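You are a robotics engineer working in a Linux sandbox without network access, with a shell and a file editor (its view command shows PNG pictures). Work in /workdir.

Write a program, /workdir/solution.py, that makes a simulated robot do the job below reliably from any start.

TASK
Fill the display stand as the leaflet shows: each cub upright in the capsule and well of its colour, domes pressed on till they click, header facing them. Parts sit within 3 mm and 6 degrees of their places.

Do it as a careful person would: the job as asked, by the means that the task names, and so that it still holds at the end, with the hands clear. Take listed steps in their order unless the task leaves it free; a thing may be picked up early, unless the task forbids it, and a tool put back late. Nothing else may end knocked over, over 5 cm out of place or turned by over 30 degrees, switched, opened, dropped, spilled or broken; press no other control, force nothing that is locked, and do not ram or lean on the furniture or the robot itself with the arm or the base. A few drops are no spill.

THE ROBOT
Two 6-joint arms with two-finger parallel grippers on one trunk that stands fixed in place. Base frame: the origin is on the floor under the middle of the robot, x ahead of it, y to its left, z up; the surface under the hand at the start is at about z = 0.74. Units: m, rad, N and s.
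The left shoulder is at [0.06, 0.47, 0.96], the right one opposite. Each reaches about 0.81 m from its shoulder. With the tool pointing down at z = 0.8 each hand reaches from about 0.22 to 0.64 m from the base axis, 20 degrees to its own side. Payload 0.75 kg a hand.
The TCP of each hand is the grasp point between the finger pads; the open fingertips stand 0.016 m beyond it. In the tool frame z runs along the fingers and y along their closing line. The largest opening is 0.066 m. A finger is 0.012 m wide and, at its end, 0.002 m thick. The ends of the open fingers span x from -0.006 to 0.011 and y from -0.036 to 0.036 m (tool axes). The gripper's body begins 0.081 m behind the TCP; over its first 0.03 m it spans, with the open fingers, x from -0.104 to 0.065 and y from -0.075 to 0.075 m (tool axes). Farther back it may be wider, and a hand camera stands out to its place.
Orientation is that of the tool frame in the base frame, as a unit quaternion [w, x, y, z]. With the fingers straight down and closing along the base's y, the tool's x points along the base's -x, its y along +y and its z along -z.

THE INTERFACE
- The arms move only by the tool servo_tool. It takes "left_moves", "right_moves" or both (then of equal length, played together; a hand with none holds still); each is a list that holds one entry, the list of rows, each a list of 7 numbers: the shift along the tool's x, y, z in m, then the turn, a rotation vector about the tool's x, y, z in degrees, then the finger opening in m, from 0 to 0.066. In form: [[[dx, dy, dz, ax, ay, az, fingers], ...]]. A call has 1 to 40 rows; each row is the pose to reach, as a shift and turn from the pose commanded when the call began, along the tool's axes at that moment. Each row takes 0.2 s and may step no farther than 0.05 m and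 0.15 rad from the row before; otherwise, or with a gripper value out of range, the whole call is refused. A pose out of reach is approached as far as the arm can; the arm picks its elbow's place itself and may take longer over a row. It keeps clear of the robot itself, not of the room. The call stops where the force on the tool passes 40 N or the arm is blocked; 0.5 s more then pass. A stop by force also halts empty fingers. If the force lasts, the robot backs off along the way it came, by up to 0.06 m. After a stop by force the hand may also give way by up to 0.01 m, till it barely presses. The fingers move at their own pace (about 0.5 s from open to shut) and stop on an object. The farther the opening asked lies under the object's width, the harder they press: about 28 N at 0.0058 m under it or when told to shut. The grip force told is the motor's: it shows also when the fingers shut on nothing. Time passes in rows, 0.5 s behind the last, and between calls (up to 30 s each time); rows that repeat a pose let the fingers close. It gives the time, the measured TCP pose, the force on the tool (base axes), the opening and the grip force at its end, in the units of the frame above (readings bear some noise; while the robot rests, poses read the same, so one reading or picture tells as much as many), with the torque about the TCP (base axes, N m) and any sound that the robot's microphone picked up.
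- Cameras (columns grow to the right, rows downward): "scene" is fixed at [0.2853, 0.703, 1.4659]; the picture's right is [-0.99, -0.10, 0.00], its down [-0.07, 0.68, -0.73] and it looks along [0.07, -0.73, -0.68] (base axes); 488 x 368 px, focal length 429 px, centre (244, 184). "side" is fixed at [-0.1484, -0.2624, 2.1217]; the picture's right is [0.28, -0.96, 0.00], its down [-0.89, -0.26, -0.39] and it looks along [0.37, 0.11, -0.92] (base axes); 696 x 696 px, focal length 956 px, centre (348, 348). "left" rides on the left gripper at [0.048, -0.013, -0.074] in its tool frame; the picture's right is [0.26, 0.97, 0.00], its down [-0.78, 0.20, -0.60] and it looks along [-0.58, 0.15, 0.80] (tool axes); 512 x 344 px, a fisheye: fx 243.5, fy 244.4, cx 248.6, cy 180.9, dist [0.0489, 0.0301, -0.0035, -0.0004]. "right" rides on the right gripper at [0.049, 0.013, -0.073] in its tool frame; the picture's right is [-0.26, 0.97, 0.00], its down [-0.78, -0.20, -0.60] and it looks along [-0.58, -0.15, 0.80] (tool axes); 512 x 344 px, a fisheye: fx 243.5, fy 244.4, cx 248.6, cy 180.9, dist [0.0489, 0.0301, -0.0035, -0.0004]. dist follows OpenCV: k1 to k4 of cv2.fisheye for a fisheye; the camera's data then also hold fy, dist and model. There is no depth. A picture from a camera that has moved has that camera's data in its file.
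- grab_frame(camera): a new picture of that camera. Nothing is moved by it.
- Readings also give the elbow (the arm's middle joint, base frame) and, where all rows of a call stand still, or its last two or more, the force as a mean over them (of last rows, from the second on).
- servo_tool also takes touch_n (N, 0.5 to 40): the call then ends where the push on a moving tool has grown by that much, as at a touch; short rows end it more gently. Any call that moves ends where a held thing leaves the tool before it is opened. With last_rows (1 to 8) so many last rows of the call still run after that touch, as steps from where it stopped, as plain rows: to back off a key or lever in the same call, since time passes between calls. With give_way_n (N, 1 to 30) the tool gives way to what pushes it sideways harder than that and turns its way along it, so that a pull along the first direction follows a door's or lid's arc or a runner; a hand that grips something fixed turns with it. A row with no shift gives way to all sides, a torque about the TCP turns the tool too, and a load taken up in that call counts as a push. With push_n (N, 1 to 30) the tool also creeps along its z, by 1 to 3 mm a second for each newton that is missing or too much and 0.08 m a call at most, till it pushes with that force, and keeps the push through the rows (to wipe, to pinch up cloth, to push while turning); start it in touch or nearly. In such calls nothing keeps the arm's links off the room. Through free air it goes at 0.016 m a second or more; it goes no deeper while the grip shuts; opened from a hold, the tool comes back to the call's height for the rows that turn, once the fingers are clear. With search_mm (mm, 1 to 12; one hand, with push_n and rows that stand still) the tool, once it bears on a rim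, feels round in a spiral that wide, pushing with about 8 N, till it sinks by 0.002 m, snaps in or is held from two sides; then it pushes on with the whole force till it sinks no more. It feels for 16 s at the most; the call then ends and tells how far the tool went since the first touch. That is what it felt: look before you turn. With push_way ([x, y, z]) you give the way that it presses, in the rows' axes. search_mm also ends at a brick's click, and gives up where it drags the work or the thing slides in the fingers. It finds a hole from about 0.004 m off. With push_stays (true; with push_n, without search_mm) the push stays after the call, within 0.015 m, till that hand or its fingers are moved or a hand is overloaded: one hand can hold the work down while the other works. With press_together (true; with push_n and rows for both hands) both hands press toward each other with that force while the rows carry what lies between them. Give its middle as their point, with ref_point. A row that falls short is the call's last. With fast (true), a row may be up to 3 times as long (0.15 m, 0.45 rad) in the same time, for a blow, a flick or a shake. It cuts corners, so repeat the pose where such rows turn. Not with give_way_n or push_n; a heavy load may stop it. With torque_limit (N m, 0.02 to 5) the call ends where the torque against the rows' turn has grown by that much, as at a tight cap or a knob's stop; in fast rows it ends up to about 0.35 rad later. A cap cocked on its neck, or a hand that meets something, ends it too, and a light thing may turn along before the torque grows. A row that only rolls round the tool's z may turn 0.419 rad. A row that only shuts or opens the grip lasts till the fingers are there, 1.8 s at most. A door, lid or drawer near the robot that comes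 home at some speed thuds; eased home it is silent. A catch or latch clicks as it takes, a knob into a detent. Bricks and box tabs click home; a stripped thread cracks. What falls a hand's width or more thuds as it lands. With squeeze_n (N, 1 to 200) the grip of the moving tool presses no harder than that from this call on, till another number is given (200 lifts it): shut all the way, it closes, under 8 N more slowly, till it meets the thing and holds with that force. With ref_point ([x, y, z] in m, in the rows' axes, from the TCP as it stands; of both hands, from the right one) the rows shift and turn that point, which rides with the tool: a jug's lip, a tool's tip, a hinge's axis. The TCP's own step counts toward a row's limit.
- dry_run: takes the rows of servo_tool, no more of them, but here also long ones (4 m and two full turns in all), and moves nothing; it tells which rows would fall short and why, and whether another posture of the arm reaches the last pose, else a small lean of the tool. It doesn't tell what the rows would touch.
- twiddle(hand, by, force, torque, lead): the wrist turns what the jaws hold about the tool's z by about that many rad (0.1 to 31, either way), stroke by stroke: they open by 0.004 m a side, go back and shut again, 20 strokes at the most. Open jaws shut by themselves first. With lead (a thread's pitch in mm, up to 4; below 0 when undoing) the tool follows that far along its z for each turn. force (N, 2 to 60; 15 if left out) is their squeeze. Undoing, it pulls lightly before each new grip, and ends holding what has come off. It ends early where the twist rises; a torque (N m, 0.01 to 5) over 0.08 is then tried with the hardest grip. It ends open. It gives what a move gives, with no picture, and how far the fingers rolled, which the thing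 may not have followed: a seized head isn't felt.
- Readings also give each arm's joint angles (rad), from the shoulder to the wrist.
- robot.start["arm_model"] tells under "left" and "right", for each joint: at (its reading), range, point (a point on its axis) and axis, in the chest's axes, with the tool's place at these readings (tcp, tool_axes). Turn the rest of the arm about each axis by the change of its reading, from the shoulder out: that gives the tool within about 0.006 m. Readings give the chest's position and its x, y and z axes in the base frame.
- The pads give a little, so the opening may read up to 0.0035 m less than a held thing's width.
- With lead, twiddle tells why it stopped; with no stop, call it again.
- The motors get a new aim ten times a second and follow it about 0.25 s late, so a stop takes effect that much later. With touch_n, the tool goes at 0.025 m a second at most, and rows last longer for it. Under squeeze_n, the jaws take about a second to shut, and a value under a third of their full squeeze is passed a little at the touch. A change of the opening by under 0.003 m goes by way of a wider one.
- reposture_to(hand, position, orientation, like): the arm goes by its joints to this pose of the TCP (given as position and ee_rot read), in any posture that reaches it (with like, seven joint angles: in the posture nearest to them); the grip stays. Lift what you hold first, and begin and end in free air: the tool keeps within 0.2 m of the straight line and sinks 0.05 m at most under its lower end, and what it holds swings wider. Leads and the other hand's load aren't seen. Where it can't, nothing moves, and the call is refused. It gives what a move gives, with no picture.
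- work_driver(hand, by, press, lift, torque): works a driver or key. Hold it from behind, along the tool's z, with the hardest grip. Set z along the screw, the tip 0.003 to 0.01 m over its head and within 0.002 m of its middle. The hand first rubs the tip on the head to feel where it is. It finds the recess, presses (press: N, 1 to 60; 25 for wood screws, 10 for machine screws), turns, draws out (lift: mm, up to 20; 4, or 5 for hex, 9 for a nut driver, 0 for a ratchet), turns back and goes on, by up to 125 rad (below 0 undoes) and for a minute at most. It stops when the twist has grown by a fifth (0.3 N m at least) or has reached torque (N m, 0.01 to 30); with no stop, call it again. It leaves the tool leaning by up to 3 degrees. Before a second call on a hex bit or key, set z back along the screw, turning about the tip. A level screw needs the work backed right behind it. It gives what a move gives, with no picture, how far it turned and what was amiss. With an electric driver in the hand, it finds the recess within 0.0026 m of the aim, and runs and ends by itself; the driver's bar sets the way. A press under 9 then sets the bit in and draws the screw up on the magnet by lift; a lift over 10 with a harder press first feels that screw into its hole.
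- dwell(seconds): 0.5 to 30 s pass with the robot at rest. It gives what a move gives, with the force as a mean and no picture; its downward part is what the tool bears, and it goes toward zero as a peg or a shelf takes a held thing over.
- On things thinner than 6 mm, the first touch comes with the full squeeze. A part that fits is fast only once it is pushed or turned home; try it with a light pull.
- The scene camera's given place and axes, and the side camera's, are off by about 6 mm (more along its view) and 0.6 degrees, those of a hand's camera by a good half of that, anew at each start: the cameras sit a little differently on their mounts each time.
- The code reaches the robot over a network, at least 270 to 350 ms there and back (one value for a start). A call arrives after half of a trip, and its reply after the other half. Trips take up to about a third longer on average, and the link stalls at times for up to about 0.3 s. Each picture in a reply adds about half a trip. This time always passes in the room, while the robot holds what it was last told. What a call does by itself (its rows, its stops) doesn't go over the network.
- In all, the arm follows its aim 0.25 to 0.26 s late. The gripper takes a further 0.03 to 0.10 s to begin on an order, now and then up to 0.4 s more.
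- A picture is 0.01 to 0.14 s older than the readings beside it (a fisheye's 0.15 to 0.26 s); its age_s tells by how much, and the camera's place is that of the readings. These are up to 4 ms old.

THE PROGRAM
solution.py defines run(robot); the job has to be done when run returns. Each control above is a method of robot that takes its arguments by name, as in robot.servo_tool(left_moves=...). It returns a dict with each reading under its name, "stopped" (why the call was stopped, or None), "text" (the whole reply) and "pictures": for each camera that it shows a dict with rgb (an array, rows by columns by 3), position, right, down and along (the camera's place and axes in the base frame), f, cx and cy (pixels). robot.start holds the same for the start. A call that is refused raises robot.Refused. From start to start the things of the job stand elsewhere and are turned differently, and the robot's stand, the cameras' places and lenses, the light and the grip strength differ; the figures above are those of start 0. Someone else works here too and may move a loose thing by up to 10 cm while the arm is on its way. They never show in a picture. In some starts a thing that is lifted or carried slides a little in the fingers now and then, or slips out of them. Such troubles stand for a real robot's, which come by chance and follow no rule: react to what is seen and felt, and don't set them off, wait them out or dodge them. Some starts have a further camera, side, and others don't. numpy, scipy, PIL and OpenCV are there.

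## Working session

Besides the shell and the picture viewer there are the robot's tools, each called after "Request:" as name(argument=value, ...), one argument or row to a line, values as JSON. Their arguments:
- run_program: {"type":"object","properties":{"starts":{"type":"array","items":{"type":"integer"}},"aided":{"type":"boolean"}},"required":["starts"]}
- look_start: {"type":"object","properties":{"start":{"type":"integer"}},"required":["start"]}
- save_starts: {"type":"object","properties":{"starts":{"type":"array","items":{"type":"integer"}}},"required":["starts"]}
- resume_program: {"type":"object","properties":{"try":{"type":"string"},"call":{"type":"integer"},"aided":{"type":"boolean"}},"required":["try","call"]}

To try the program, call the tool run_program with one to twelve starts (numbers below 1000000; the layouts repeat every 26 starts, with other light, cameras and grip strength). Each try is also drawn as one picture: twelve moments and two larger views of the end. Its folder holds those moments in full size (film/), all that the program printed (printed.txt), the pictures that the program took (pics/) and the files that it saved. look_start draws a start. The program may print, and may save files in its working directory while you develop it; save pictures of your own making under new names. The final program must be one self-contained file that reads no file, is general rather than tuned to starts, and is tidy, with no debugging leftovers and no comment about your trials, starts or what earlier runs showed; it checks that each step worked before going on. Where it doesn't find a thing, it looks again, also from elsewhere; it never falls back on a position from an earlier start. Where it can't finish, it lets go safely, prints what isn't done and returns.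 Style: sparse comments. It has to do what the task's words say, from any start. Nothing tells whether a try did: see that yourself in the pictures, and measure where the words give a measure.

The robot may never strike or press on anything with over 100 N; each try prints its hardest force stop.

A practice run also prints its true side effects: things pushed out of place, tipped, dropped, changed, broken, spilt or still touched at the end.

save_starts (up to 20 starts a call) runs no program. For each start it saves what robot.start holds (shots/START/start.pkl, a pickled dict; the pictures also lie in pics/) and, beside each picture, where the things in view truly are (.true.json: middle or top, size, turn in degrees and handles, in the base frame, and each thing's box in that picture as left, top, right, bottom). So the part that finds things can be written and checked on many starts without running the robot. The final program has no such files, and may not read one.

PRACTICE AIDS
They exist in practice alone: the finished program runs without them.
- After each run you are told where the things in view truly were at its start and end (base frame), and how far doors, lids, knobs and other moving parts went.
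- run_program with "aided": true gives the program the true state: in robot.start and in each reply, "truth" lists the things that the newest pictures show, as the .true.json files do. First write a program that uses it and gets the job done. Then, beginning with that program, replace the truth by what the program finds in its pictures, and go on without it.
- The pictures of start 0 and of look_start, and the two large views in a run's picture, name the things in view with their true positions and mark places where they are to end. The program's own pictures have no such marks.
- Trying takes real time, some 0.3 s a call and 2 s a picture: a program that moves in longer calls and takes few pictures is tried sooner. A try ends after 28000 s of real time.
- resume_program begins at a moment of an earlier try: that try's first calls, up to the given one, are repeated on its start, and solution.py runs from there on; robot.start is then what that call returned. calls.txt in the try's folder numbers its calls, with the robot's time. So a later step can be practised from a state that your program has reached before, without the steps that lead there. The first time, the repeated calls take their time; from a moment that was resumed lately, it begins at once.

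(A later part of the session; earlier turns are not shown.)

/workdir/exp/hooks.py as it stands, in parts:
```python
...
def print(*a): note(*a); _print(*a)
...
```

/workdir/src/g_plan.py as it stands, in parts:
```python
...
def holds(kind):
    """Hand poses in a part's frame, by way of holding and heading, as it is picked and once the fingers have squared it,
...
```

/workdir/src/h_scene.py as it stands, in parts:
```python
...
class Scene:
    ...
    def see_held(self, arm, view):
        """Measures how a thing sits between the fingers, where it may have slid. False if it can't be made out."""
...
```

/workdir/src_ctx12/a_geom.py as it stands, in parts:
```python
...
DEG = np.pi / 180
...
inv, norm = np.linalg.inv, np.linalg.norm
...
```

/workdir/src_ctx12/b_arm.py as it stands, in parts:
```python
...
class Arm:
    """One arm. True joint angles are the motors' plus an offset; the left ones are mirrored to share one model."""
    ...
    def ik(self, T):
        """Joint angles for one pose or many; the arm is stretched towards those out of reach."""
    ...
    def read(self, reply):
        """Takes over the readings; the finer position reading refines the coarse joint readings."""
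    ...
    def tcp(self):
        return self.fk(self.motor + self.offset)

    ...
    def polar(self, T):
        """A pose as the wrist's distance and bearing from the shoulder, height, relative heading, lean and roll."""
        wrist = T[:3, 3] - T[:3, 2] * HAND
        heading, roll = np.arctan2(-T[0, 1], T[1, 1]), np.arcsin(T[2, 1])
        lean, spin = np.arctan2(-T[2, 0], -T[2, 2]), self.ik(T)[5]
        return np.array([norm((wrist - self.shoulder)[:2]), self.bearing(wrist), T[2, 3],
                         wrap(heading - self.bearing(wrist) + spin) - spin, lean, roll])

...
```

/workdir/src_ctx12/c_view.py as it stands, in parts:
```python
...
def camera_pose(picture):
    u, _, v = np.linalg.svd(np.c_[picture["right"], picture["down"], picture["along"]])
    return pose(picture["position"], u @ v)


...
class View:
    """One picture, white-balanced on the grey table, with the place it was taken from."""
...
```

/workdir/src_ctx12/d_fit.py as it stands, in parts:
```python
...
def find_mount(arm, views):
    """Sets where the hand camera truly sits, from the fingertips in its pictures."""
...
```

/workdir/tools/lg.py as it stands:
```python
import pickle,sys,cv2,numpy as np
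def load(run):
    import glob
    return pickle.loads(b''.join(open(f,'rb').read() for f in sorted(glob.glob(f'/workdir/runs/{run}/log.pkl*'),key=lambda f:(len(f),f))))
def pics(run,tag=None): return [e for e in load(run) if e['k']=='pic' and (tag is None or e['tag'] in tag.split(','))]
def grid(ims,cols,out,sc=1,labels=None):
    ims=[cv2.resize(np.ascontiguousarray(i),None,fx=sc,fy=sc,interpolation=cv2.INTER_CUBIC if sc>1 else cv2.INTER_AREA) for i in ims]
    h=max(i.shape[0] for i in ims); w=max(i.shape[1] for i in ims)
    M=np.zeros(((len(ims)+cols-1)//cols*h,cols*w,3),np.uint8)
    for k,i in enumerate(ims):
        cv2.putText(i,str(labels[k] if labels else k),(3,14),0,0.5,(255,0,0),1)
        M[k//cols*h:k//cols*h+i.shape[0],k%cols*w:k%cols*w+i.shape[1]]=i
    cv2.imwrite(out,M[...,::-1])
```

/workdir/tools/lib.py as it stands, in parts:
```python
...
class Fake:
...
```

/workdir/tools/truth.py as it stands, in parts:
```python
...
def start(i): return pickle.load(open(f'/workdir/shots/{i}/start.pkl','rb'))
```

Request:
run_program(
  starts=[104,105,106,107,108,109,110,111,112,113],
)

```text
start 104: the program ran to its end; ended at 1153 s after 509 calls; force stops 0; side effects: none; picture: runs/042_start104/film.png
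truly, at the start (base frame, m): display stand middle [0.499, -0.067, 0.759], turned -19.0 degrees; well insert middle [0.317, -0.052, 0.747], turned -81.0 degrees; header card middle [0.597, 0.255, 0.801], turned -64.0 degrees; pink capsule cup middle [0.548, -0.2, 0.751], turned -144.0 degrees; pink cub middle [0.327, 0.148, 0.758], turned -54.0 degrees; blue capsule cup middle [0.381, -0.489, 0.751], turned -74.0 degrees; blue cub middle [0.501, 0.056, 0.758], turned 168.0 degrees; yellow capsule cup middle [0.599, -0.467, 0.751], turned 86.0 degrees; yellow cub middle [0.379, 0.318, 0.75], turned 78.0 degrees; capsule dome middle [0.263, -0.267, 0.755], turned 142.0 degrees; capsule dome middle [0.43, -0.331, 0.759], turned 171.0 degrees; capsule dome middle [0.516, -0.388, 0.759], turned -90.0 degrees; cub tray middle [0.454, 0.213, 0.748], turned -103.0 degrees; capsule tray middle [0.44, -0.35, 0.748], turned -90.0 degrees; card holder middle [0.596, 0.254, 0.752], turned -64.0 degrees
truly, at the end (base frame, m): display stand middle [0.5, -0.07, 0.759], turned -19.0 degrees; well insert middle [0.497, -0.08, 0.755], turned -19.0 degrees; header card middle [0.512, -0.036, 0.803], turned -19.0 degrees; pink capsule cup middle [0.433, -0.059, 0.765], turned -123.0 degrees; pink cub middle [0.433, -0.059, 0.776], turned -19.0 degrees; blue capsule cup middle [0.497, -0.08, 0.765], turned -173.0 degrees; blue cub middle [0.497, -0.081, 0.776], turned -19.0 degrees; yellow capsule cup middle [0.562, -0.102, 0.765], turned 148.0 degrees; yellow cub middle [0.561, -0.103, 0.776], turned -17.0 degrees; capsule dome middle [0.433, -0.059, 0.787], turned 83.0 degrees; capsule dome middle [0.562, -0.102, 0.787], turned 55.0 degrees; capsule dome middle [0.497, -0.08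, 0.787], turned -49.0 degrees; road wheel middle [0.405, 0.599, 0.751], turned -90.0 degrees; drive gear middle [0.472, 0.595, 0.757], turned 30.0 degrees; capsule tray middle [0.44, -0.35, 0.748], turned -90.0 degrees; gear tray middle [0.44, 0.655, 0.748], turned -90.0 degrees
the right arm was stopped over the insert's seat
done

start 105: the program ran to its end; ended at 1344 s after 453 calls; force stops 0; side effects: display cup pink is still touched; picture: runs/042_start105/film.png
truly, at the start (base frame, m): display stand middle [0.427, 0.07, 0.759], turned -102.0 degrees; well insert middle [0.26, 0.033, 0.747], turned -80.0 degrees; header card middle [0.487, 0.373, 0.801], turned -86.0 degrees; pink capsule cup middle [0.409, -0.151, 0.755], turned -90.0 degrees; pink cub middle [0.221, 0.264, 0.758], turned 34.0 degrees; blue capsule cup middle [0.485, -0.151, 0.755], turned -90.0 degrees; blue cub middle [0.243, 0.324, 0.758], turned -130.0 degrees; yellow capsule cup middle [0.38, -0.338, 0.751], turned -67.0 degrees; yellow cub middle [0.464, 0.24, 0.758], turned -5.0 degrees; capsule dome middle [0.363, -0.232, 0.759], turned 149.0 degrees; capsule dome middle [0.222, -0.134, 0.755], turned 105.0 degrees; capsule dome middle [0.453, -0.222, 0.759], turned -90.0 degrees; capsule tray middle [0.409, -0.189, 0.748], turned -90.0 degrees; cub tray middle [0.37, 0.35, 0.748], turned -90.0 degrees; leaflet middle [0.694, 0.042, 0.873], turned -83.0 degrees; card holder middle [0.485, 0.372, 0.752], turned -86.0 degrees
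truly, at the end (base frame, m): display stand middle [0.438, 0.086, 0.759], turned -103.0 degrees; well insert middle [0.427, 0.088, 0.755], turned -103.0 degrees; header card middle [0.487, 0.373, 0.801], turned -86.0 degrees; pink capsule cup middle [0.366, -0.075, 1.032], turned -132.0 degrees; pink cub middle [0.221, 0.264, 0.758], turned 34.0 degrees; blue capsule cup middle [0.485, -0.151, 0.755], turned -90.0 degrees; blue cub middle [0.243, 0.324, 0.758], turned -130.0 degrees; yellow capsule cup middle [0.38, -0.338, 0.751], turned -67.0 degrees; yellow cub middle [0.464, 0.24, 0.758], turned -5.0 degrees; capsule dome middle [0.363, -0.232, 0.759], turned 149.0 degrees; capsule dome middle [0.222, -0.134, 0.755], turned 105.0 degrees; capsule dome middle [0.453, -0.222, 0.759], turned -90.0 degrees; capsule tray middle [0.409, -0.189, 0.748], turned -90.0 degrees; cub tray middle [0.37, 0.35, 0.748], turned -90.0 degrees; card holder middle [0.485, 0.372, 0.752], turned -86.0 degrees; road wheel middle [0.355, 0.749, 0.751], turned -90.0 degrees
the stand went out of sight
the pink cup met something over the table
the pink cup met something over the table
the pink cup met something over the table
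the pink cup met something over the table
the right arm was stopped on its way
the pink cup met something over the table
the right arm was stopped on its way
the right arm was stopped on its way
the right arm was stopped on its way
the right arm was stopped on its way
the right arm was stopped on its way
the pink cup could not be put in place
the right arm was stopped on its way
the right arm was stopped on its way
the right arm was stopped on its way
not done: pink cup, blue cup, yellow cup, pink cub, blue cub, yellow cub, pink dome, blue dome, yellow dome, card

start 106: the program ran to its end; ended at 997 s after 458 calls; force stops 0; side effects: none; picture: runs/042_start106/film.png
truly, at the start (base frame, m): display stand middle [0.506, -0.041, 0.759], turned -80.0 degrees; well insert middle [0.351, -0.062, 0.747], turned -116.0 degrees; header card middle [0.57, 0.261, 0.801], turned -79.0 degrees; pink capsule cup middle [0.34, -0.464, 0.751], turned 71.0 degrees; pink cub middle [0.326, 0.082, 0.758], turned 153.0 degrees; blue capsule cup middle [0.438, -0.354, 0.755], turned 103.0 degrees; blue cub middle [0.419, 0.203, 0.762], turned -82.0 degrees; yellow capsule cup middle [0.278, -0.337, 0.751], turned -167.0 degrees; yellow cub middle [0.305, 0.198, 0.758], turned -46.0 degrees; capsule dome middle [0.282, -0.236, 0.755], turned -129.0 degrees; capsule dome middle [0.409, -0.265, 0.759], turned 113.0 degrees; capsule dome middle [0.527, -0.354, 0.759], turned -91.0 degrees; cub tray middle [0.401, 0.22, 0.748], turned -87.0 degrees; capsule tray middle [0.452, -0.315, 0.748], turned -91.0 degrees; card holder middle [0.569, 0.261, 0.752], turned -79.0 degrees; leaflet middle [0.74, -0.115, 0.873], turned -101.0 degrees
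truly, at the end (base frame, m): display stand middle [0.51, -0.042, 0.759], turned -81.0 degrees; well insert middle [0.499, -0.043, 0.755], turned -81.0 degrees; header card middle [0.545, -0.036, 0.803], turned -81.0 degrees; pink capsule cup middle [0.489, 0.024, 0.765], turned -12.0 degrees; pink cub middle [0.488, 0.024, 0.776], turned -82.0 degrees; blue capsule cup middle [0.499, -0.043, 0.765], turned -106.0 degrees; blue cub middle [0.498, -0.044, 0.776], turned -84.0 degrees; yellow capsule cup middle [0.509, -0.11, 0.765], turned 124.0 degrees; yellow cub middle [0.508, -0.111, 0.776], turned -80.0 degrees; capsule dome middle [0.509, -0.11, 0.787], turned 147.0 degrees; capsule dome middle [0.489, 0.024, 0.787], turned 75.0 degrees; capsule dome middle [0.499, -0.043, 0.787], turned 30.0 degrees; road wheel middle [0.405, 0.599, 0.751], turned -90.0 degrees; drive gear middle [0.472, 0.595, 0.757], turned 30.0 degrees; gear tray middle [0.44, 0.655, 0.748], turned -90.0 degrees; double gear middle [0.475, 0.655, 0.75], turned -50.0 degrees
done

start 107: the program ran to its end; ended at 1021 s after 449 calls; force stops 0; side effects: none; picture: runs/042_start107/film.png
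truly, at the start (base frame, m): display stand middle [0.523, 0.003, 0.759], turned -81.0 degrees; well insert middle [0.343, 0.042, 0.747], turned 95.0 degrees; header card middle [0.589, 0.323, 0.801], turned -106.0 degrees; pink capsule cup middle [0.637, -0.357, 0.751], turned -26.0 degrees; pink cub middle [0.418, -0.075, 0.758], turned 96.0 degrees; blue capsule cup middle [0.644, -0.101, 0.751], turned -85.0 degrees; blue cub middle [0.342, 0.364, 0.758], turned 161.0 degrees; yellow capsule cup middle [0.327, -0.225, 0.751], turned -16.0 degrees; yellow cub middle [0.415, 0.07, 0.758], turned -146.0 degrees; capsule dome middle [0.316, -0.311, 0.755], turned 67.0 degrees; capsule dome middle [0.519, -0.379, 0.755], turned 51.0 degrees; capsule dome middle [0.454, -0.217, 0.759], turned -108.0 degrees; capsule tray middle [0.49, -0.25, 0.748], turned -90.0 degrees; cub tray middle [0.47, 0.3, 0.748], turned -90.0 degrees
truly, at the end (base frame, m): display stand middle [0.524, 0.003, 0.759], turned -81.0 degrees; well insert middle [0.513, 0.002, 0.755], turned -81.0 degrees; header card middle [0.558, 0.009, 0.803], turned -81.0 degrees; pink capsule cup middle [0.502, 0.069, 0.765], turned 44.0 degrees; pink cub middle [0.501, 0.069, 0.776], turned -84.0 degrees; blue capsule cup middle [0.513, 0.002, 0.765], turned -36.0 degrees; blue cub middle [0.512, 0.001, 0.776], turned -81.0 degrees; yellow capsule cup middle [0.523, -0.065, 0.765], turned -122.0 degrees; yellow cub middle [0.522, -0.065, 0.776], turned -81.0 degrees; capsule dome middle [0.523, -0.065, 0.787], turned -42.0 degrees; capsule dome middle [0.513, 0.002, 0.787], turned 29.0 degrees; capsule dome middle [0.502, 0.069, 0.787], turned -150.0 degrees; road wheel middle [0.455, 0.699, 0.751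], turned -90.0 degrees; cub tray middle [0.47, 0.3, 0.748], turned -90.0 degrees; drive gear middle [0.522, 0.695, 0.757], turned 30.0 degrees; capsule tray middle [0.49, -0.25, 0.748], turned -90.0 degrees
done

start 108: the program ran to its end; ended at 1211 s after 557 calls; force stops 0; side effects: none; picture: runs/042_start108/film.png
truly, at the start (base frame, m): display stand middle [0.555, 0.171, 0.759], turned -123.0 degrees; well insert middle [0.348, 0.384, 0.747], turned -96.0 degrees; header card middle [0.587, 0.47, 0.801], turned -102.0 degrees; pink capsule cup middle [0.497, -0.294, 0.751], turned 84.0 degrees; pink cub middle [0.686, 0.486, 0.758], turned -60.0 degrees; blue capsule cup middle [0.443, 0.007, 0.751], turned 44.0 degrees; blue cub middle [0.323, 0.236, 0.758], turned 107.0 degrees; yellow capsule cup middle [0.298, -0.139, 0.751], turned -150.0 degrees; yellow cub middle [0.387, 0.532, 0.758], turned -162.0 degrees; capsule dome middle [0.361, 0.107, 0.755], turned -156.0 degrees; capsule dome middle [0.585, -0.108, 0.759], turned 131.0 degrees; capsule dome middle [0.396, -0.275, 0.755], turned -72.0 degrees; cub tray middle [0.47, 0.4, 0.748], turned -90.0 degrees; card holder middle [0.585, 0.47, 0.752], turned -102.0 degrees; capsule tray middle [0.49, -0.15, 0.748], turned -90.0 degrees
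truly, at the end (base frame, m): display stand middle [0.559, 0.17, 0.759], turned -123.0 degrees; well insert middle [0.551, 0.177, 0.755], turned -123.0 degrees; header card middle [0.589, 0.151, 0.803], turned -123.0 degrees; pink capsule cup middle [0.588, 0.234, 0.765], turned 75.0 degrees; pink cub middle [0.588, 0.235, 0.776], turned -123.0 degrees; blue capsule cup middle [0.551, 0.177, 0.765], turned 130.0 degrees; blue cub middle [0.549, 0.177, 0.776], turned -123.0 degrees; yellow capsule cup middle [0.513, 0.12, 0.765], turned -165.0 degrees; yellow cub middle [0.512, 0.12, 0.776], turned -123.0 degrees; capsule dome middle [0.588, 0.234, 0.787], turned 3.0 degrees; capsule dome middle [0.513, 0.12, 0.787], turned 161.0 degrees; capsule dome middle [0.551, 0.177, 0.787], turned 43.0 degrees; cub tray middle [0.47, 0.4, 0.748], turned -90.0 degrees; card holder middle [0.584, 0.47, 0.752], turned -103.0 degrees; road wheel middle [0.455, 0.799, 0.751], turned -90.0 degrees
the pink cub does not sit right
the pink cub does not sit right
the fingers got no good hold of the yellow dome
done

start 109: the program ran to its end; ended at 978 s after 425 calls; force stops 0; side effects: none; picture: runs/042_start109/film.png
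truly, at the start (base frame, m): display stand middle [0.489, 0.004, 0.759], turned 50.0 degrees; well insert middle [0.333, 0.003, 0.747], turned -94.0 degrees; header card middle [0.561, 0.296, 0.801], turned -61.0 degrees; pink capsule cup middle [0.525, -0.163, 0.751], turned -1.0 degrees; pink cub middle [0.264, -0.012, 0.758], turned 92.0 degrees; blue capsule cup middle [0.621, -0.426, 0.751], turned -168.0 degrees; blue cub middle [0.439, 0.299, 0.762], turned -173.0 degrees; yellow capsule cup middle [0.365, -0.367, 0.755], turned -47.0 degrees; yellow cub middle [0.379, 0.258, 0.762], turned -105.0 degrees; capsule dome middle [0.277, -0.204, 0.755], turned -105.0 degrees; capsule dome middle [0.377, -0.162, 0.755], turned 142.0 degrees; capsule dome middle [0.363, -0.267, 0.759], turned -106.0 degrees; cub tray middle [0.408, 0.251, 0.748], turned -86.0 degrees; capsule tray middle [0.44, -0.3, 0.748], turned -90.0 degrees; card holder middle [0.559, 0.296, 0.752], turned -61.0 degrees
truly, at the end (base frame, m): display stand middle [0.491, 0.007, 0.759], turned 50.0 degrees; well insert middle [0.5, 0.0, 0.755], turned 50.0 degrees; header card middle [0.464, 0.03, 0.803], turned 50.0 degrees; pink capsule cup middle [0.457, -0.052, 0.765], turned -56.0 degrees; pink cub middle [0.457, -0.053, 0.776], turned 51.0 degrees; blue capsule cup middle [0.5, 0.0, 0.765], turned -89.0 degrees; blue cub middle [0.5, 0.0, 0.776], turned 50.0 degrees; yellow capsule cup middle [0.543, 0.053, 0.765], turned -85.0 degrees; yellow cub middle [0.544, 0.052, 0.776], turned 49.0 degrees; capsule dome middle [0.543, 0.053, 0.787], turned 145.0 degrees; capsule dome middle [0.457, -0.052, 0.787], turned -113.0 degrees; capsule dome middle [0.5, 0.0, 0.787], turned 147.0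 degrees; capsule tray middle [0.44, -0.3, 0.748], turned -90.0 degrees; gear tray middle [0.44, 0.705, 0.748], turned -90.0 degrees; cub tray middle [0.394, 0.246, 0.748], turned -83.0 degrees; card holder middle [0.507, 0.258, 0.752], turned -24.0 degrees
done

start 110: the program ran to its end; ended at 1028 s after 472 calls; force stops 0; side effects: none; picture: runs/042_start110/film.png
truly, at the start (base frame, m): display stand middle [0.472, 0.09, 0.759], turned -90.0 degrees; well insert middle [0.32, 0.04, 0.747], turned -132.0 degrees; header card middle [0.601, 0.326, 0.801], turned -86.0 degrees; pink capsule cup middle [0.574, -0.073, 0.751], turned -62.0 degrees; pink cub middle [0.57, 0.068, 0.758], turned 157.0 degrees; blue capsule cup middle [0.44, -0.146, 0.755], turned -45.0 degrees; blue cub middle [0.351, 0.224, 0.758], turned 107.0 degrees; yellow capsule cup middle [0.364, -0.162, 0.755], turned -90.0 degrees; yellow cub middle [0.584, 0.138, 0.758], turned -18.0 degrees; capsule dome middle [0.261, -0.148, 0.755], turned 170.0 degrees; capsule dome middle [0.357, -0.246, 0.759], turned 167.0 degrees; capsule dome middle [0.707, -0.299, 0.755], turned -176.0 degrees; capsule tray middle [0.44, -0.2, 0.748], turned -90.0 degrees; cub tray middle [0.42, 0.35, 0.748], turned -90.0 degrees; card holder middle [0.6, 0.325, 0.752], turned -86.0 degrees; leaflet middle [0.744, 0.022, 0.873], turned -94.0 degrees
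truly, at the end (base frame, m): display stand middle [0.475, 0.089, 0.759], turned -91.0 degrees; well insert middle [0.463, 0.09, 0.755], turned -91.0 degrees; header card middle [0.51, 0.088, 0.803], turned -91.0 degrees; pink capsule cup middle [0.464, 0.158, 0.765], turned 104.0 degrees; pink cub middle [0.462, 0.157, 0.776], turned -88.0 degrees; blue capsule cup middle [0.463, 0.09, 0.765], turned -87.0 degrees; blue cub middle [0.462, 0.09, 0.776], turned -91.0 degrees; yellow capsule cup middle [0.462, 0.022, 0.765], turned -21.0 degrees; yellow cub middle [0.461, 0.022, 0.776], turned -91.0 degrees; capsule dome middle [0.464, 0.158, 0.787], turned 78.0 degrees; capsule dome middle [0.462, 0.022, 0.787], turned 28.0 degrees; capsule dome middle [0.463, 0.09, 0.787], turned -138.0 degrees; cub tray middle [0.42, 0.35, 0.748], turned -90.0 degrees; road wheel middle [0.405, 0.749, 0.751], turned -90.0 degrees; drive gear middle [0.472, 0.745, 0.757], turned 30.0 degrees; collar middle [0.404, 0.808, 0.75], turned -90.0 degrees
done

start 111: the program ran to its end; ended at 1011 s after 450 calls; force stops 0; side effects: none; picture: runs/042_start111/film.png
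truly, at the start (base frame, m): display stand middle [0.43, -0.146, 0.759], turned 89.0 degrees; well insert middle [0.327, -0.074, 0.747], turned -83.0 degrees; header card middle [0.566, 0.074, 0.801], turned -95.0 degrees; pink capsule cup middle [0.389, -0.33, 0.756], turned -73.0 degrees; pink cub middle [0.527, -0.071, 0.758], turned 18.0 degrees; blue capsule cup middle [0.497, -0.535, 0.751], turned 121.0 degrees; blue cub middle [0.394, 0.165, 0.762], turned 99.0 degrees; yellow capsule cup middle [0.561, -0.223, 0.751], turned -162.0 degrees; yellow cub middle [0.484, 0.04, 0.758], turned 46.0 degrees; capsule dome middle [0.296, -0.237, 0.755], turned 57.0 degrees; capsule dome middle [0.44, -0.438, 0.759], turned -90.0 degrees; capsule dome middle [0.368, -0.401, 0.759], turned 170.0 degrees; capsule tray middle [0.44, -0.4, 0.748], turned -90.0 degrees; cub tray middle [0.421, 0.18, 0.748], turned -84.0 degrees; card holder middle [0.565, 0.074, 0.752], turned -95.0 degrees
truly, at the end (base frame, m): display stand middle [0.431, -0.145, 0.759], turned 88.0 degrees; well insert middle [0.443, -0.145, 0.755], turned 88.0 degrees; header card middle [0.395, -0.144, 0.803], turned 88.0 degrees; pink capsule cup middle [0.441, -0.213, 0.765], turned 10.0 degrees; pink cub middle [0.442, -0.212, 0.776], turned 90.0 degrees; blue capsule cup middle [0.443, -0.145, 0.765], turned 163.0 degrees; blue cub middle [0.443, -0.145, 0.776], turned 90.0 degrees; yellow capsule cup middle [0.445, -0.077, 0.765], turned -113.0 degrees; capsule dome middle [0.445, -0.077, 0.787], turned -102.0 degrees; capsule dome middle [0.441, -0.213, 0.787], turned -117.0 degrees; capsule dome middle [0.443, -0.145, 0.787], turned 69.0 degrees; road wheel middle [0.405, 0.549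, 0.751], turned -90.0 degrees; collar middle [0.404, 0.608, 0.75], turned -90.0 degrees; gear tray middle [0.44, 0.605, 0.748], turned -90.0 degrees; capsule tray middle [0.44, -0.4, 0.748], turned -90.0 degrees; drive gear middle [0.472, 0.545, 0.757], turned 30.0 degrees
done

start 112: the program ran to its end; ended at 1067 s after 436 calls; force stops 0; side effects: none; picture: runs/042_start112/film.png
truly, at the start (base frame, m): display stand middle [0.465, 0.119, 0.759], turned -90.0 degrees; well insert middle [0.341, 0.037, 0.747], turned -100.0 degrees; header card middle [0.554, 0.349, 0.801], turned -112.0 degrees; pink capsule cup middle [0.565, 0.117, 0.751], turned 164.0 degrees; pink cub middle [0.316, 0.366, 0.762], turned -10.0 degrees; blue capsule cup middle [0.586, 0.015, 0.751], turned 91.0 degrees; blue cub middle [0.63, 0.333, 0.758], turned 106.0 degrees; yellow capsule cup middle [0.454, -0.046, 0.751], turned 32.0 degrees; yellow cub middle [0.473, 0.475, 0.758], turned 52.0 degrees; capsule dome middle [0.522, -0.225, 0.759], turned 81.0 degrees; capsule dome middle [0.439, -0.154, 0.759], turned -75.0 degrees; capsule dome middle [0.312, -0.331, 0.755], turned -118.0 degrees; cub tray middle [0.329, 0.309, 0.748], turned -82.0 degrees; card holder middle [0.553, 0.35, 0.752], turned -112.0 degrees; capsule tray middle [0.44, -0.2, 0.748], turned -90.0 degrees
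truly, at the end (base frame, m): display stand middle [0.466, 0.119, 0.759], turned -90.0 degrees; well insert middle [0.454, 0.119, 0.755], turned -90.0 degrees; header card middle [0.501, 0.12, 0.803], turned -90.0 degrees; pink capsule cup middle [0.454, 0.187, 0.765], turned -126.0 degrees; pink cub middle [0.453, 0.188, 0.776], turned -88.0 degrees; blue capsule cup middle [0.454, 0.119, 0.765], turned 31.0 degrees; blue cub middle [0.454, 0.119, 0.776], turned -89.0 degrees; yellow capsule cup middle [0.455, 0.051, 0.765], turned -16.0 degrees; yellow cub middle [0.455, 0.051, 0.776], turned -89.0 degrees; capsule dome middle [0.455, 0.051, 0.787], turned 151.0 degrees; capsule dome middle [0.454, 0.119, 0.787], turned -105.0 degrees; capsule dome middle [0.454, 0.187, 0.787], turned 73.0 degrees; cub tray middle [0.329, 0.309, 0.748], turned -82.0 degrees; road wheel middle [0.405, 0.749, 0.751], turned -90.0 degrees; drive gear middle [0.472, 0.745, 0.757], turned 30.0 degrees; card holder middle [0.553, 0.35, 0.752], turned -112.0 degrees
done

start 113: the program ran to its end; ended at 969 s after 448 calls; force stops 0; side effects: none; picture: runs/042_start113/film.png
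truly, at the start (base frame, m): display stand middle [0.515, -0.025, 0.759], turned -88.0 degrees; well insert middle [0.356, 0.018, 0.747], turned -91.0 degrees; header card middle [0.643, 0.186, 0.801], turned -120.0 degrees; pink capsule cup middle [0.354, -0.178, 0.751], turned -18.0 degrees; pink cub middle [0.63, 0.001, 0.758], turned -162.0 degrees; blue capsule cup middle [0.49, -0.3, 0.755], turned 12.0 degrees; blue cub middle [0.416, 0.363, 0.758], turned -161.0 degrees; yellow capsule cup middle [0.352, -0.485, 0.751], turned -12.0 degrees; yellow cub middle [0.482, 0.356, 0.758], turned 149.0 degrees; capsule dome middle [0.299, -0.294, 0.755], turned 62.0 degrees; capsule dome middle [0.492, -0.486, 0.755], turned 149.0 degrees; capsule dome middle [0.693, -0.35, 0.755], turned 77.0 degrees; cub tray middle [0.47, 0.2, 0.748], turned -90.0 degrees; capsule tray middle [0.49, -0.35, 0.748], turned -90.0 degrees; card holder middle [0.642, 0.187, 0.752], turned -120.0 degrees
truly, at the end (base frame, m): display stand middle [0.516, -0.021, 0.759], turned -88.0 degrees; well insert middle [0.505, -0.021, 0.755], turned -88.0 degrees; header card middle [0.552, -0.02, 0.803], turned -88.0 degrees; pink capsule cup middle [0.502, 0.047, 0.765], turned 75.0 degrees; pink cub middle [0.502, 0.046, 0.776], turned -88.0 degrees; blue capsule cup middle [0.505, -0.021, 0.765], turned -13.0 degrees; blue cub middle [0.505, -0.021, 0.776], turned -87.0 degrees; yellow capsule cup middle [0.508, -0.089, 0.765], turned -89.0 degrees; yellow cub middle [0.507, -0.089, 0.776], turned -87.0 degrees; capsule dome middle [0.505, -0.021, 0.787], turned -45.0 degrees; capsule dome middle [0.502, 0.047, 0.787], turned 130.0 degrees; capsule dome middle [0.508, -0.089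, 0.787], turned 149.0 degrees; road wheel middle [0.455, 0.599, 0.751], turned -90.0 degrees; collar middle [0.454, 0.658, 0.75], turned -90.0 degrees; drive gear middle [0.522, 0.595, 0.757], turned 30.0 degrees; capsule tray middle [0.49, -0.35, 0.748], turned -90.0 degrees
done
```

View /workdir/runs/042_start105/film.png

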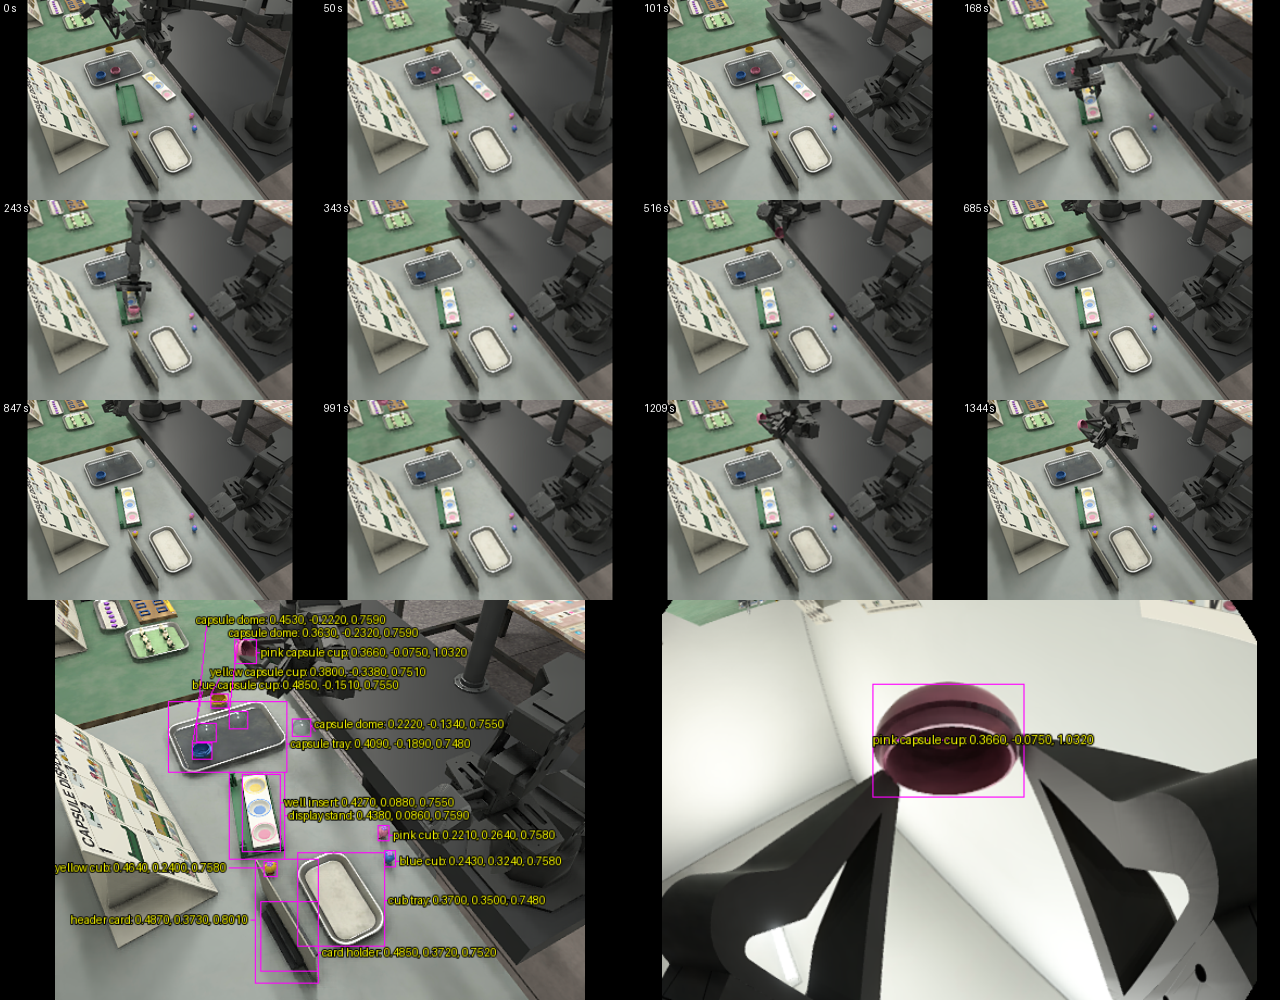

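```bash
cd /workdir; cp solution.py solution_042.py; ls runs/042_start105 runs/042_start105/film; ls runs/042_start105/pics | wc -l; ls runs/042_start105/pics | grep png | tr '\n' ' ' | cut -c1-1500; sed -n 75,135p runs/042_start105/calls.txt | cut -c1-200
```

```text
runs/042_start105:
calls.txt
film
film.png
pics
printed.txt
solution.py

runs/042_start105/film:
00_0s.png
01_50s.png
02_101s.png
03_168s.png
04_243s.png
05_343s.png
06_516s.png
07_685s.png
08_847s.png
09_991s.png
10_1209s.png
11_1344s.png
298
000_left.png 000_right.png 000_scene.png 000_side.png 005_left.png 007_left.png 010_left.png 012_left.png 015_left.png 018_left.png 021_left.png 023_left.png 026_left.png 030_right.png 032_right.png 035_right.png 037_right.png 040_right.png 043_right.png 046_right.png 048_right.png 051_right.png 054_scene.png 057_left.png 059_left.png 067_left.png 071_left.png 072_right.png 073_right.png 075_left.png 076_right.png 081_left.png 082_right.png 085_left.png 086_right.png 089_left.png 091_right.png 095_left.png 096_right.png 100_right.png 102_right.png 109_right.png 112_right.png 113_right.png 116_right.png 118_right.png 122_right.png 127_right.png 132_right.png 137_right.png 146_left.png 148_left.png 150_left.png 152_left.png 155_left.png 157_left.png 159_left.png 162_left.png 165_left.png 169_right.png 171_right.png 173_right.png 175_right.png 177_right.png 180_right.png 182_right.png 184_right.png 188_right.png 190_scene.png 194_right.png 202_left.png 205_left.png 207_left.png 209_left.png 211_left.png 213_left.png 216_left.png 218_left.png 220_left.png 223_right.png 226_right.png 228_right.png 230_right.png 232_right.png 234_right.png 237_right.png 239_right.png 241_right.png 243_scene.png 246_right.png 256_left.png 258_left.png 261_left.png 263_left.png 265_left.png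 267_left.png 269_left.png 271_left.png 273_left.png 278_right.png 280_right.png 282_right.png 284_right.png 286_right.png 289_right.png 294_right.png 296_right.png 298_right.png 300_scene.png 303_right.png 313_lef
75 184.6 s grab_frame
76 185.2 s grab_frame
77 192.2 s servo_tool
78 195.9 s servo_tool
79 196.3 s grab_frame
80 199.2 s servo_tool
81 199.5 s grab_frame
82 201.8 s servo_tool
83 203.7 s servo_tool
84 206.4 s servo_tool
85 208.5 s servo_tool
86 210.9 s servo_tool
87 211.3 s grab_frame
88 217.2 s servo_tool
89 217.6 s grab_frame
90 218.3 s grab_frame
91 221.6 s servo_tool
92 223.1 s servo_tool
93 223.4 s grab_frame
94 226.7 s servo_tool
95 227.0 s grab_frame
96 230.9 s servo_tool
97 234.1 s servo_tool
98 234.5 s grab_frame
99 240.4 s servo_tool
100 243.4 s servo_tool
101 246.9 s servo_tool
102 247.2 s grab_frame
103 250.8 s servo_tool
104 254.0 s servo_tool
105 257.3 s servo_tool
106 257.6 s grab_frame
107 260.4 s servo_tool
108 262.7 s servo_tool
109 271.2 s servo_tool
110 271.6 s grab_frame
111 274.2 s servo_tool
112 276.5 s servo_tool
113 278.0 s servo_tool
114 280.1 s servo_tool
115 282.0 s servo_tool
116 289.1 s servo_tool
117 290.8 s servo_tool
118 291.2 s grab_frame
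119 294.1 s servo_tool
120 294.5 s grab_frame
121 298.0 s servo_tool
122 298.4 s grab_frame
123 302.0 s servo_tool
124 302.3 s grab_frame
125 305.7 s servo_tool
126 306.1 s grab_frame
127 311.7 s servo_tool
128 312.1 s grab_frame
129 317.9 s servo_tool
130 318.3 s grab_frame
131 323.0 s servo_tool
132 323.3 s grab_frame
133 329.8 s servo_tool
134 331.5 s servo_tool
135 331.8 s grab_frame
```

```bash
cd /workdir; cat > tools/raw.py <<'E'
# raw.py RUN name,name [cols] [scale]: the try's own pictures side by side
import sys,cv2,glob,numpy as np
sys.path.insert(0,'/workdir/tools')
from lg import grid
fs=[sorted(glob.glob('/workdir/runs/%s/pics/%s*.png'%(sys.argv[1],n)))[0] for n in sys.argv[2].split(',')]
grid([cv2.imread(f)[...,::-1].copy() for f in fs],int(sys.argv[3]) if len(sys.argv)>3 else 3,'/workdir/v/a.png',float(sys.argv[4]) if len(sys.argv)>4 else 1,[f.split('/')[-1] for f in fs])
E
python3 tools/raw.py 042_start105 102,109,112,116,118,122,127,132,137 3 0.9; cat runs/042_start105/pics/116_right.json
```

```text
{"position": [0.3883, 0.0561, 0.8257], "right": [-0.8276, 0.5411, 0.1495], "down": [0.2019, 0.0386, 0.9786], "along": [0.5238, 0.8401, -0.1412], "f": 243.5, "cx": 248.6, "cy": 180.9, "fy": 244.4, "dist": [0.0489, 0.0301, -0.0035, -0.0004], "model": "fisheye", "age_s": 0.164}
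```

View /workdir/v/a.png

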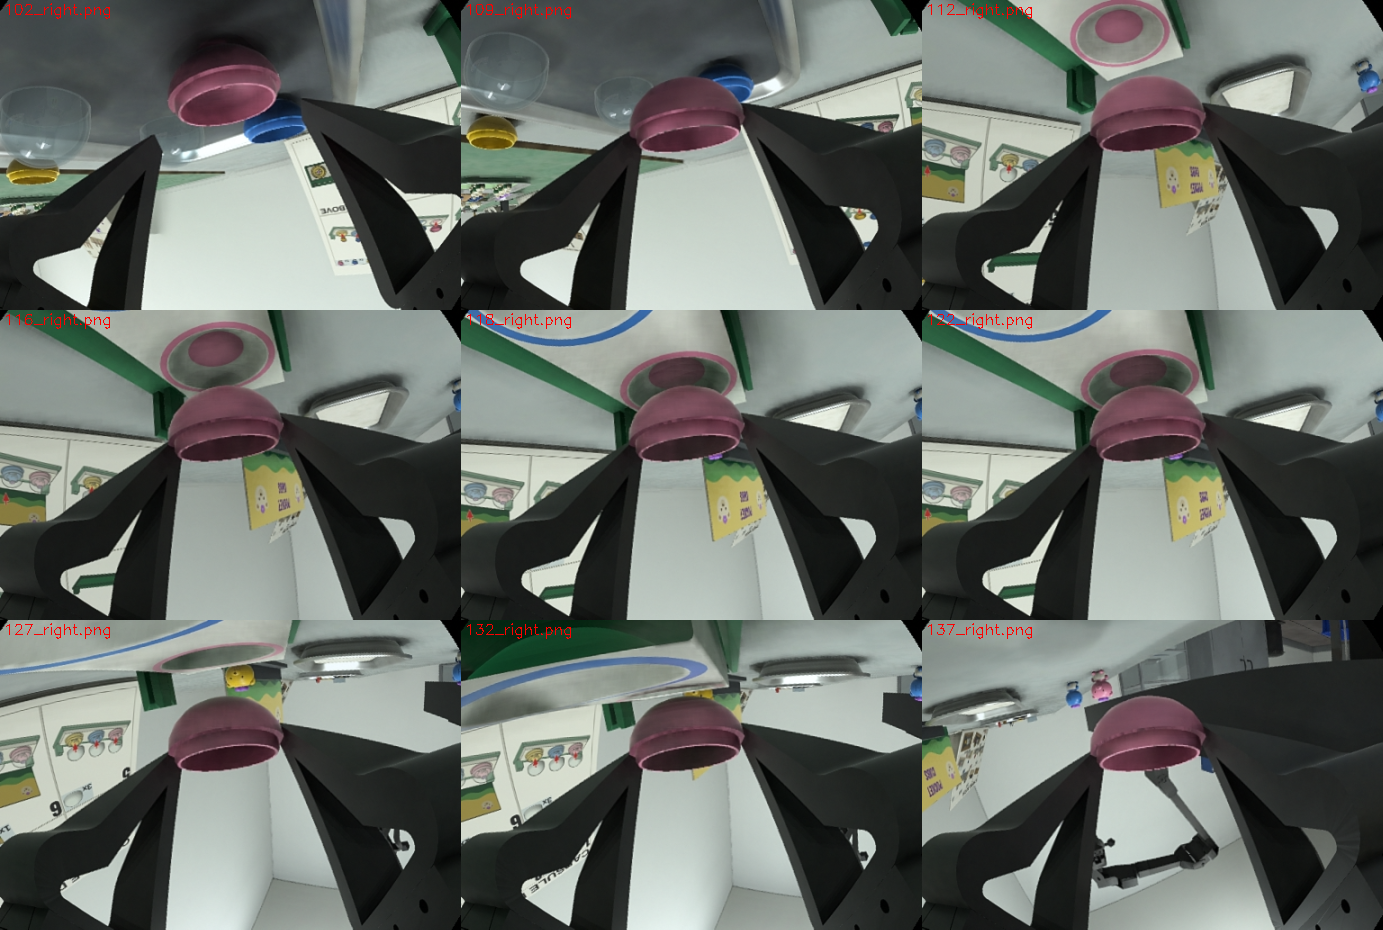

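Request:
save_starts(
  starts=[105,108,109,111],
)

```text
shots/105: start.pkl, pics/000_scene.true.json, pics/000_right.true.json, pics/000_left.true.json, pics/000_side.true.json
shots/108: start.pkl, pics/000_scene.true.json, pics/000_right.true.json, pics/000_left.true.json, pics/000_side.true.json
shots/109: start.pkl, pics/000_scene.true.json, pics/000_right.true.json, pics/000_left.true.json, pics/000_side.true.json
shots/111: start.pkl, pics/000_scene.true.json, pics/000_right.true.json, pics/000_left.true.json, pics/000_side.true.json
```

```bash
cd /workdir; export OMP_NUM_THREADS=1; cat tools/truth.py; cat src/c_view.py | head -90; cat > tools/rawfit.py <<'E'
exec(open('/workdir/tools/lib.py').read())
import json
def rawpic(run,name):
    f=sorted(glob.glob('/workdir/runs/%s/pics/%s*.png'%(run,name)))[0]; p=json.load(open(f[:-3]+'json')); p['rgb']=cv2.imread(f)[...,::-1].copy(); return p,f.split('_')[-1][:-4]
def rawarms(run):
    st=start(int(run.split('start')[1])); arms={}
    for s in('left','right'):
        A=arms[s]=Arm(Fake(st),s); A.v0=View(st['pictures'][s],A); find_mount(A,[A.v0])
    return arms
def rawview(arms,run,name,gap):
    p,h=rawpic(run,name); A=arms[h]; A.motor=A.ik(camera_pose(p)@inv(A.given_mount)); A.gap=gap
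    return View(p,A,A.v0.white),A
E
cat > v/t.py <<'E'
exec(open('/workdir/tools/rawfit.py').read())
run='042_start105'; arms=rawarms(run); S=Scene(); cup=S.cups[0]
m=S.measure
def mm(*a,**k):
    r=m(*a,**k); ih=inv(A.tcp)@r[0]; print('   share %.2f lean %.1f roll %.1f'%(r[1],np.arctan2(-ih[0,2],-ih[2,2])/DEG,np.arcsin(ih[1,2])/DEG),ih[:3,3]*1000); return r
S.measure=mm
cup.in_hand=inv(holds('cup')[0][12,0])
for n in (109,112,116,118,122,127,132,137,194,246):
    v,A=rawview(arms,run,'%03d'%n,0.047); A.held=cup; cup.T=A.tcp@cup.in_hand; print(n,'lean',A.polar(A.tcp)[4]/DEG); S.see_held(A,v)
E
python3 v/t.py
```

```text
import json,glob,pickle
def truth(i):
    out={}
    for f in glob.glob(f'/workdir/shots/{i}/pics/*.true.json'):
        for t in json.load(open(f))['things']:
            out[(t['name'],tuple(t['centre']))]=t
    return sorted(out.values(),key=lambda t:t['name'])
def start(i): return pickle.load(open(f'/workdir/shots/{i}/start.pkl','rb'))


# ---------------------------------------------------------------- pictures

def camera_pose(picture):
    u, _, v = np.linalg.svd(np.c_[picture["right"], picture["down"], picture["along"]])
    return pose(picture["position"], u @ v)


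def sample(image, uv, how=cv2.INTER_LINEAR):
    points = np.asarray(uv, np.float32).reshape(-1, 2)
    padded = np.zeros((-(-len(points) // 1024) * 1024 or 1024, 2), np.float32)
    padded[:len(points)] = points
    out = cv2.remap(image, padded.reshape(-1, 1024, 2), None, how, borderMode=cv2.BORDER_REPLICATE)
    return out.reshape((-1,) + image.shape[2:])[:len(points)].reshape(uv.shape[:-1] + image.shape[2:])


class Lens:
    def __init__(self, picture):
        self.size = np.array(picture["rgb"].shape[1::-1])
        self.focal = np.array([picture["f"], picture.get("fy", picture["f"])])
        self.centre = np.array([picture["cx"], picture["cy"]])
        self.fisheye = picture.get("model") == "fisheye"
        if self.fisheye:
            self.angles = np.linspace(0, 1.6, 1601)
            self.radii = self.angles * np.polyval(np.r_[picture["dist"][::-1], 1], self.angles ** 2)

    def project(self, points):
        if not self.fisheye:
            return self.centre + self.focal * points[..., :2] / np.maximum(points[..., 2:], 1e-6)
        off = np.hypot(points[..., 0], points[..., 1]) + 1e-12
        radius = np.interp(np.arctan2(off, points[..., 2]), self.angles, self.radii)
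        return self.centre + self.focal * points[..., :2] * (radius / off)[..., None]

    def rays(self, uv):
        xy = (np.asarray(uv, float) - self.centre) / self.focal
        radius = norm(xy, axis=-1, keepdims=True) + 1e-12
        angle = np.interp(radius, self.radii, self.angles) if self.fisheye else np.arctan(radius)
        return np.concatenate([np.sin(angle) * xy / radius, np.cos(angle)], -1)

    def inside(self, uv):
        within = ((uv > 1) & (uv < self.size - 2)).all(-1)
        return within & (norm(uv - self.centre, axis=-1) < 1.12 * self.focal[0])


HUES = {"pink": 336, "blue": 214, "yellow": 47, "green": 145, "purple": 283}
COLOURS = ("pink", "blue", "yellow")
CHROMA = np.array([[1, 0], [-0.5, 0.866], [-0.5, -0.866]], np.float32)
# Two convex pieces of a finger: x, distance outside the opening, z.
FINGER = 0.001 * np.array([
    [(-1.5, 0, 16.4), (8.3, 0, 16.4), (8.3, 2.3, 16.4), (-1.5, 2.3, 16.4),
     (-27, 6, -56), (23, 6, -56), (23, 33, -56), (-27, 33, -56)],
    [(19, 5, -36), (19, 24, -36), (29, 5, -47), (29, 26, -47), (31, 6, -54), (31, 28, -54),
     (-27, 6, -70), (24, 40, -70)]])


def finger_points(points, gap, side):
    return (np.asarray(points) + (0, gap / 2, 0)) * (1, side, 1)


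class View:
    """One picture, white-balanced on the grey table, with the place it was taken from."""

    def __init__(self, picture, arm=None, white=None):
        self.lens, self.arm, self.given, self.correction = Lens(picture), arm, camera_pose(picture), np.eye(4)
        if arm:
            self.gap, self.motor = arm.gap, arm.ik(self.given @ inv(arm.given_mount))
            if np.abs(self.motor - arm.motor).max() > 0.01:
                self.motor = arm.motor
        self.white = self.table_colour(picture["rgb"]) if white is None else white
        self.rgb = picture["rgb"].astype(np.float32) / self.white.astype(np.float32)

    @property
    def pose(self):
        return self.correction @ self.arm.fk(self.motor + self.arm.offset) @ self.arm.mount if self.arm else self.given

    def project(self, points):
        return self.lens.project(apply(inv(self.pose), points))

    def on_level(self, uv, z):
        camera = self.pose
        rays = self.lens.rays(uv) @ camera[:3, :3].T
        return camera[:3, 3] + rays * ((z - camera[2, 3]) / np.minimum(rays[..., 2], -1e-3))[..., None]

    def table_colour(self, rgb):
        x, y = np.meshgrid(np.arange(0.22, 0.7, 0.01), np.arange(-0.5, 0.55, 0.01))
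        uv = self.project(np.stack([x, y, 0 * x + TABLE], -1).reshape(-1, 3))
        pixels = sample(rgb.astype(np.float32), uv[self.clear(uv)]) + 1
        pixels = pixels[pixels.sum(1) > np.percentile(pixels.sum(1), 35)]
        return np.median(pixels / pixels.mean(1, keepdims=True), 0) * np.percentile(pixels.mean(1), 35)
109 lean 44.229396287210484
   share 0.62 lean 45.0 roll -3.1 [16.843  0.804 25.032]
112 lean 44.05952970168224
   share 0.62 lean 46.4 roll -3.2 [17.809  0.913 24.999]
116 lean 45.78787972244135
   share 0.58 lean 45.7 roll -2.8 [17.719  0.656 24.53 ]
   share 0.66 lean 75.0 roll -6.4 [22.654  1.959 19.776]
118 lean 45.458780062038265
   share 0.57 lean 45.5 roll -2.7 [17.592  0.549 24.635]
   share 0.68 lean 75.1 roll -6.3 [22.637  1.928 19.728]
122 lean 45.521516994909696
   share 0.67 lean 75.1 roll -6.3 [22.66   1.899 19.741]
127 lean 76.51412360331452
   share 0.61 lean 74.6 roll -6.7 [23.312  2.482 18.323]
132 lean 74.7918959465815
   share 0.55 lean 74.7 roll -6.7 [23.162  2.342 18.535]
   share 0.63 lean 44.9 roll -3.4 [16.364  0.987 26.033]
137 lean 75.04878754834445
   share 0.71 lean 74.8 roll -7.1 [22.849  2.489 19.006]
194 lean 75.39415024862782
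   share 0.68 lean 76.6 roll -11.8 [24.273  4.072 19.662]
246 lean 76.88557314426126
   share 0.48 lean 80.0 roll -13.9 [26.841  4.226 18.845]
   share 0.64 lean 80.8 roll -9.9 [27.128  2.558 20.804]
```

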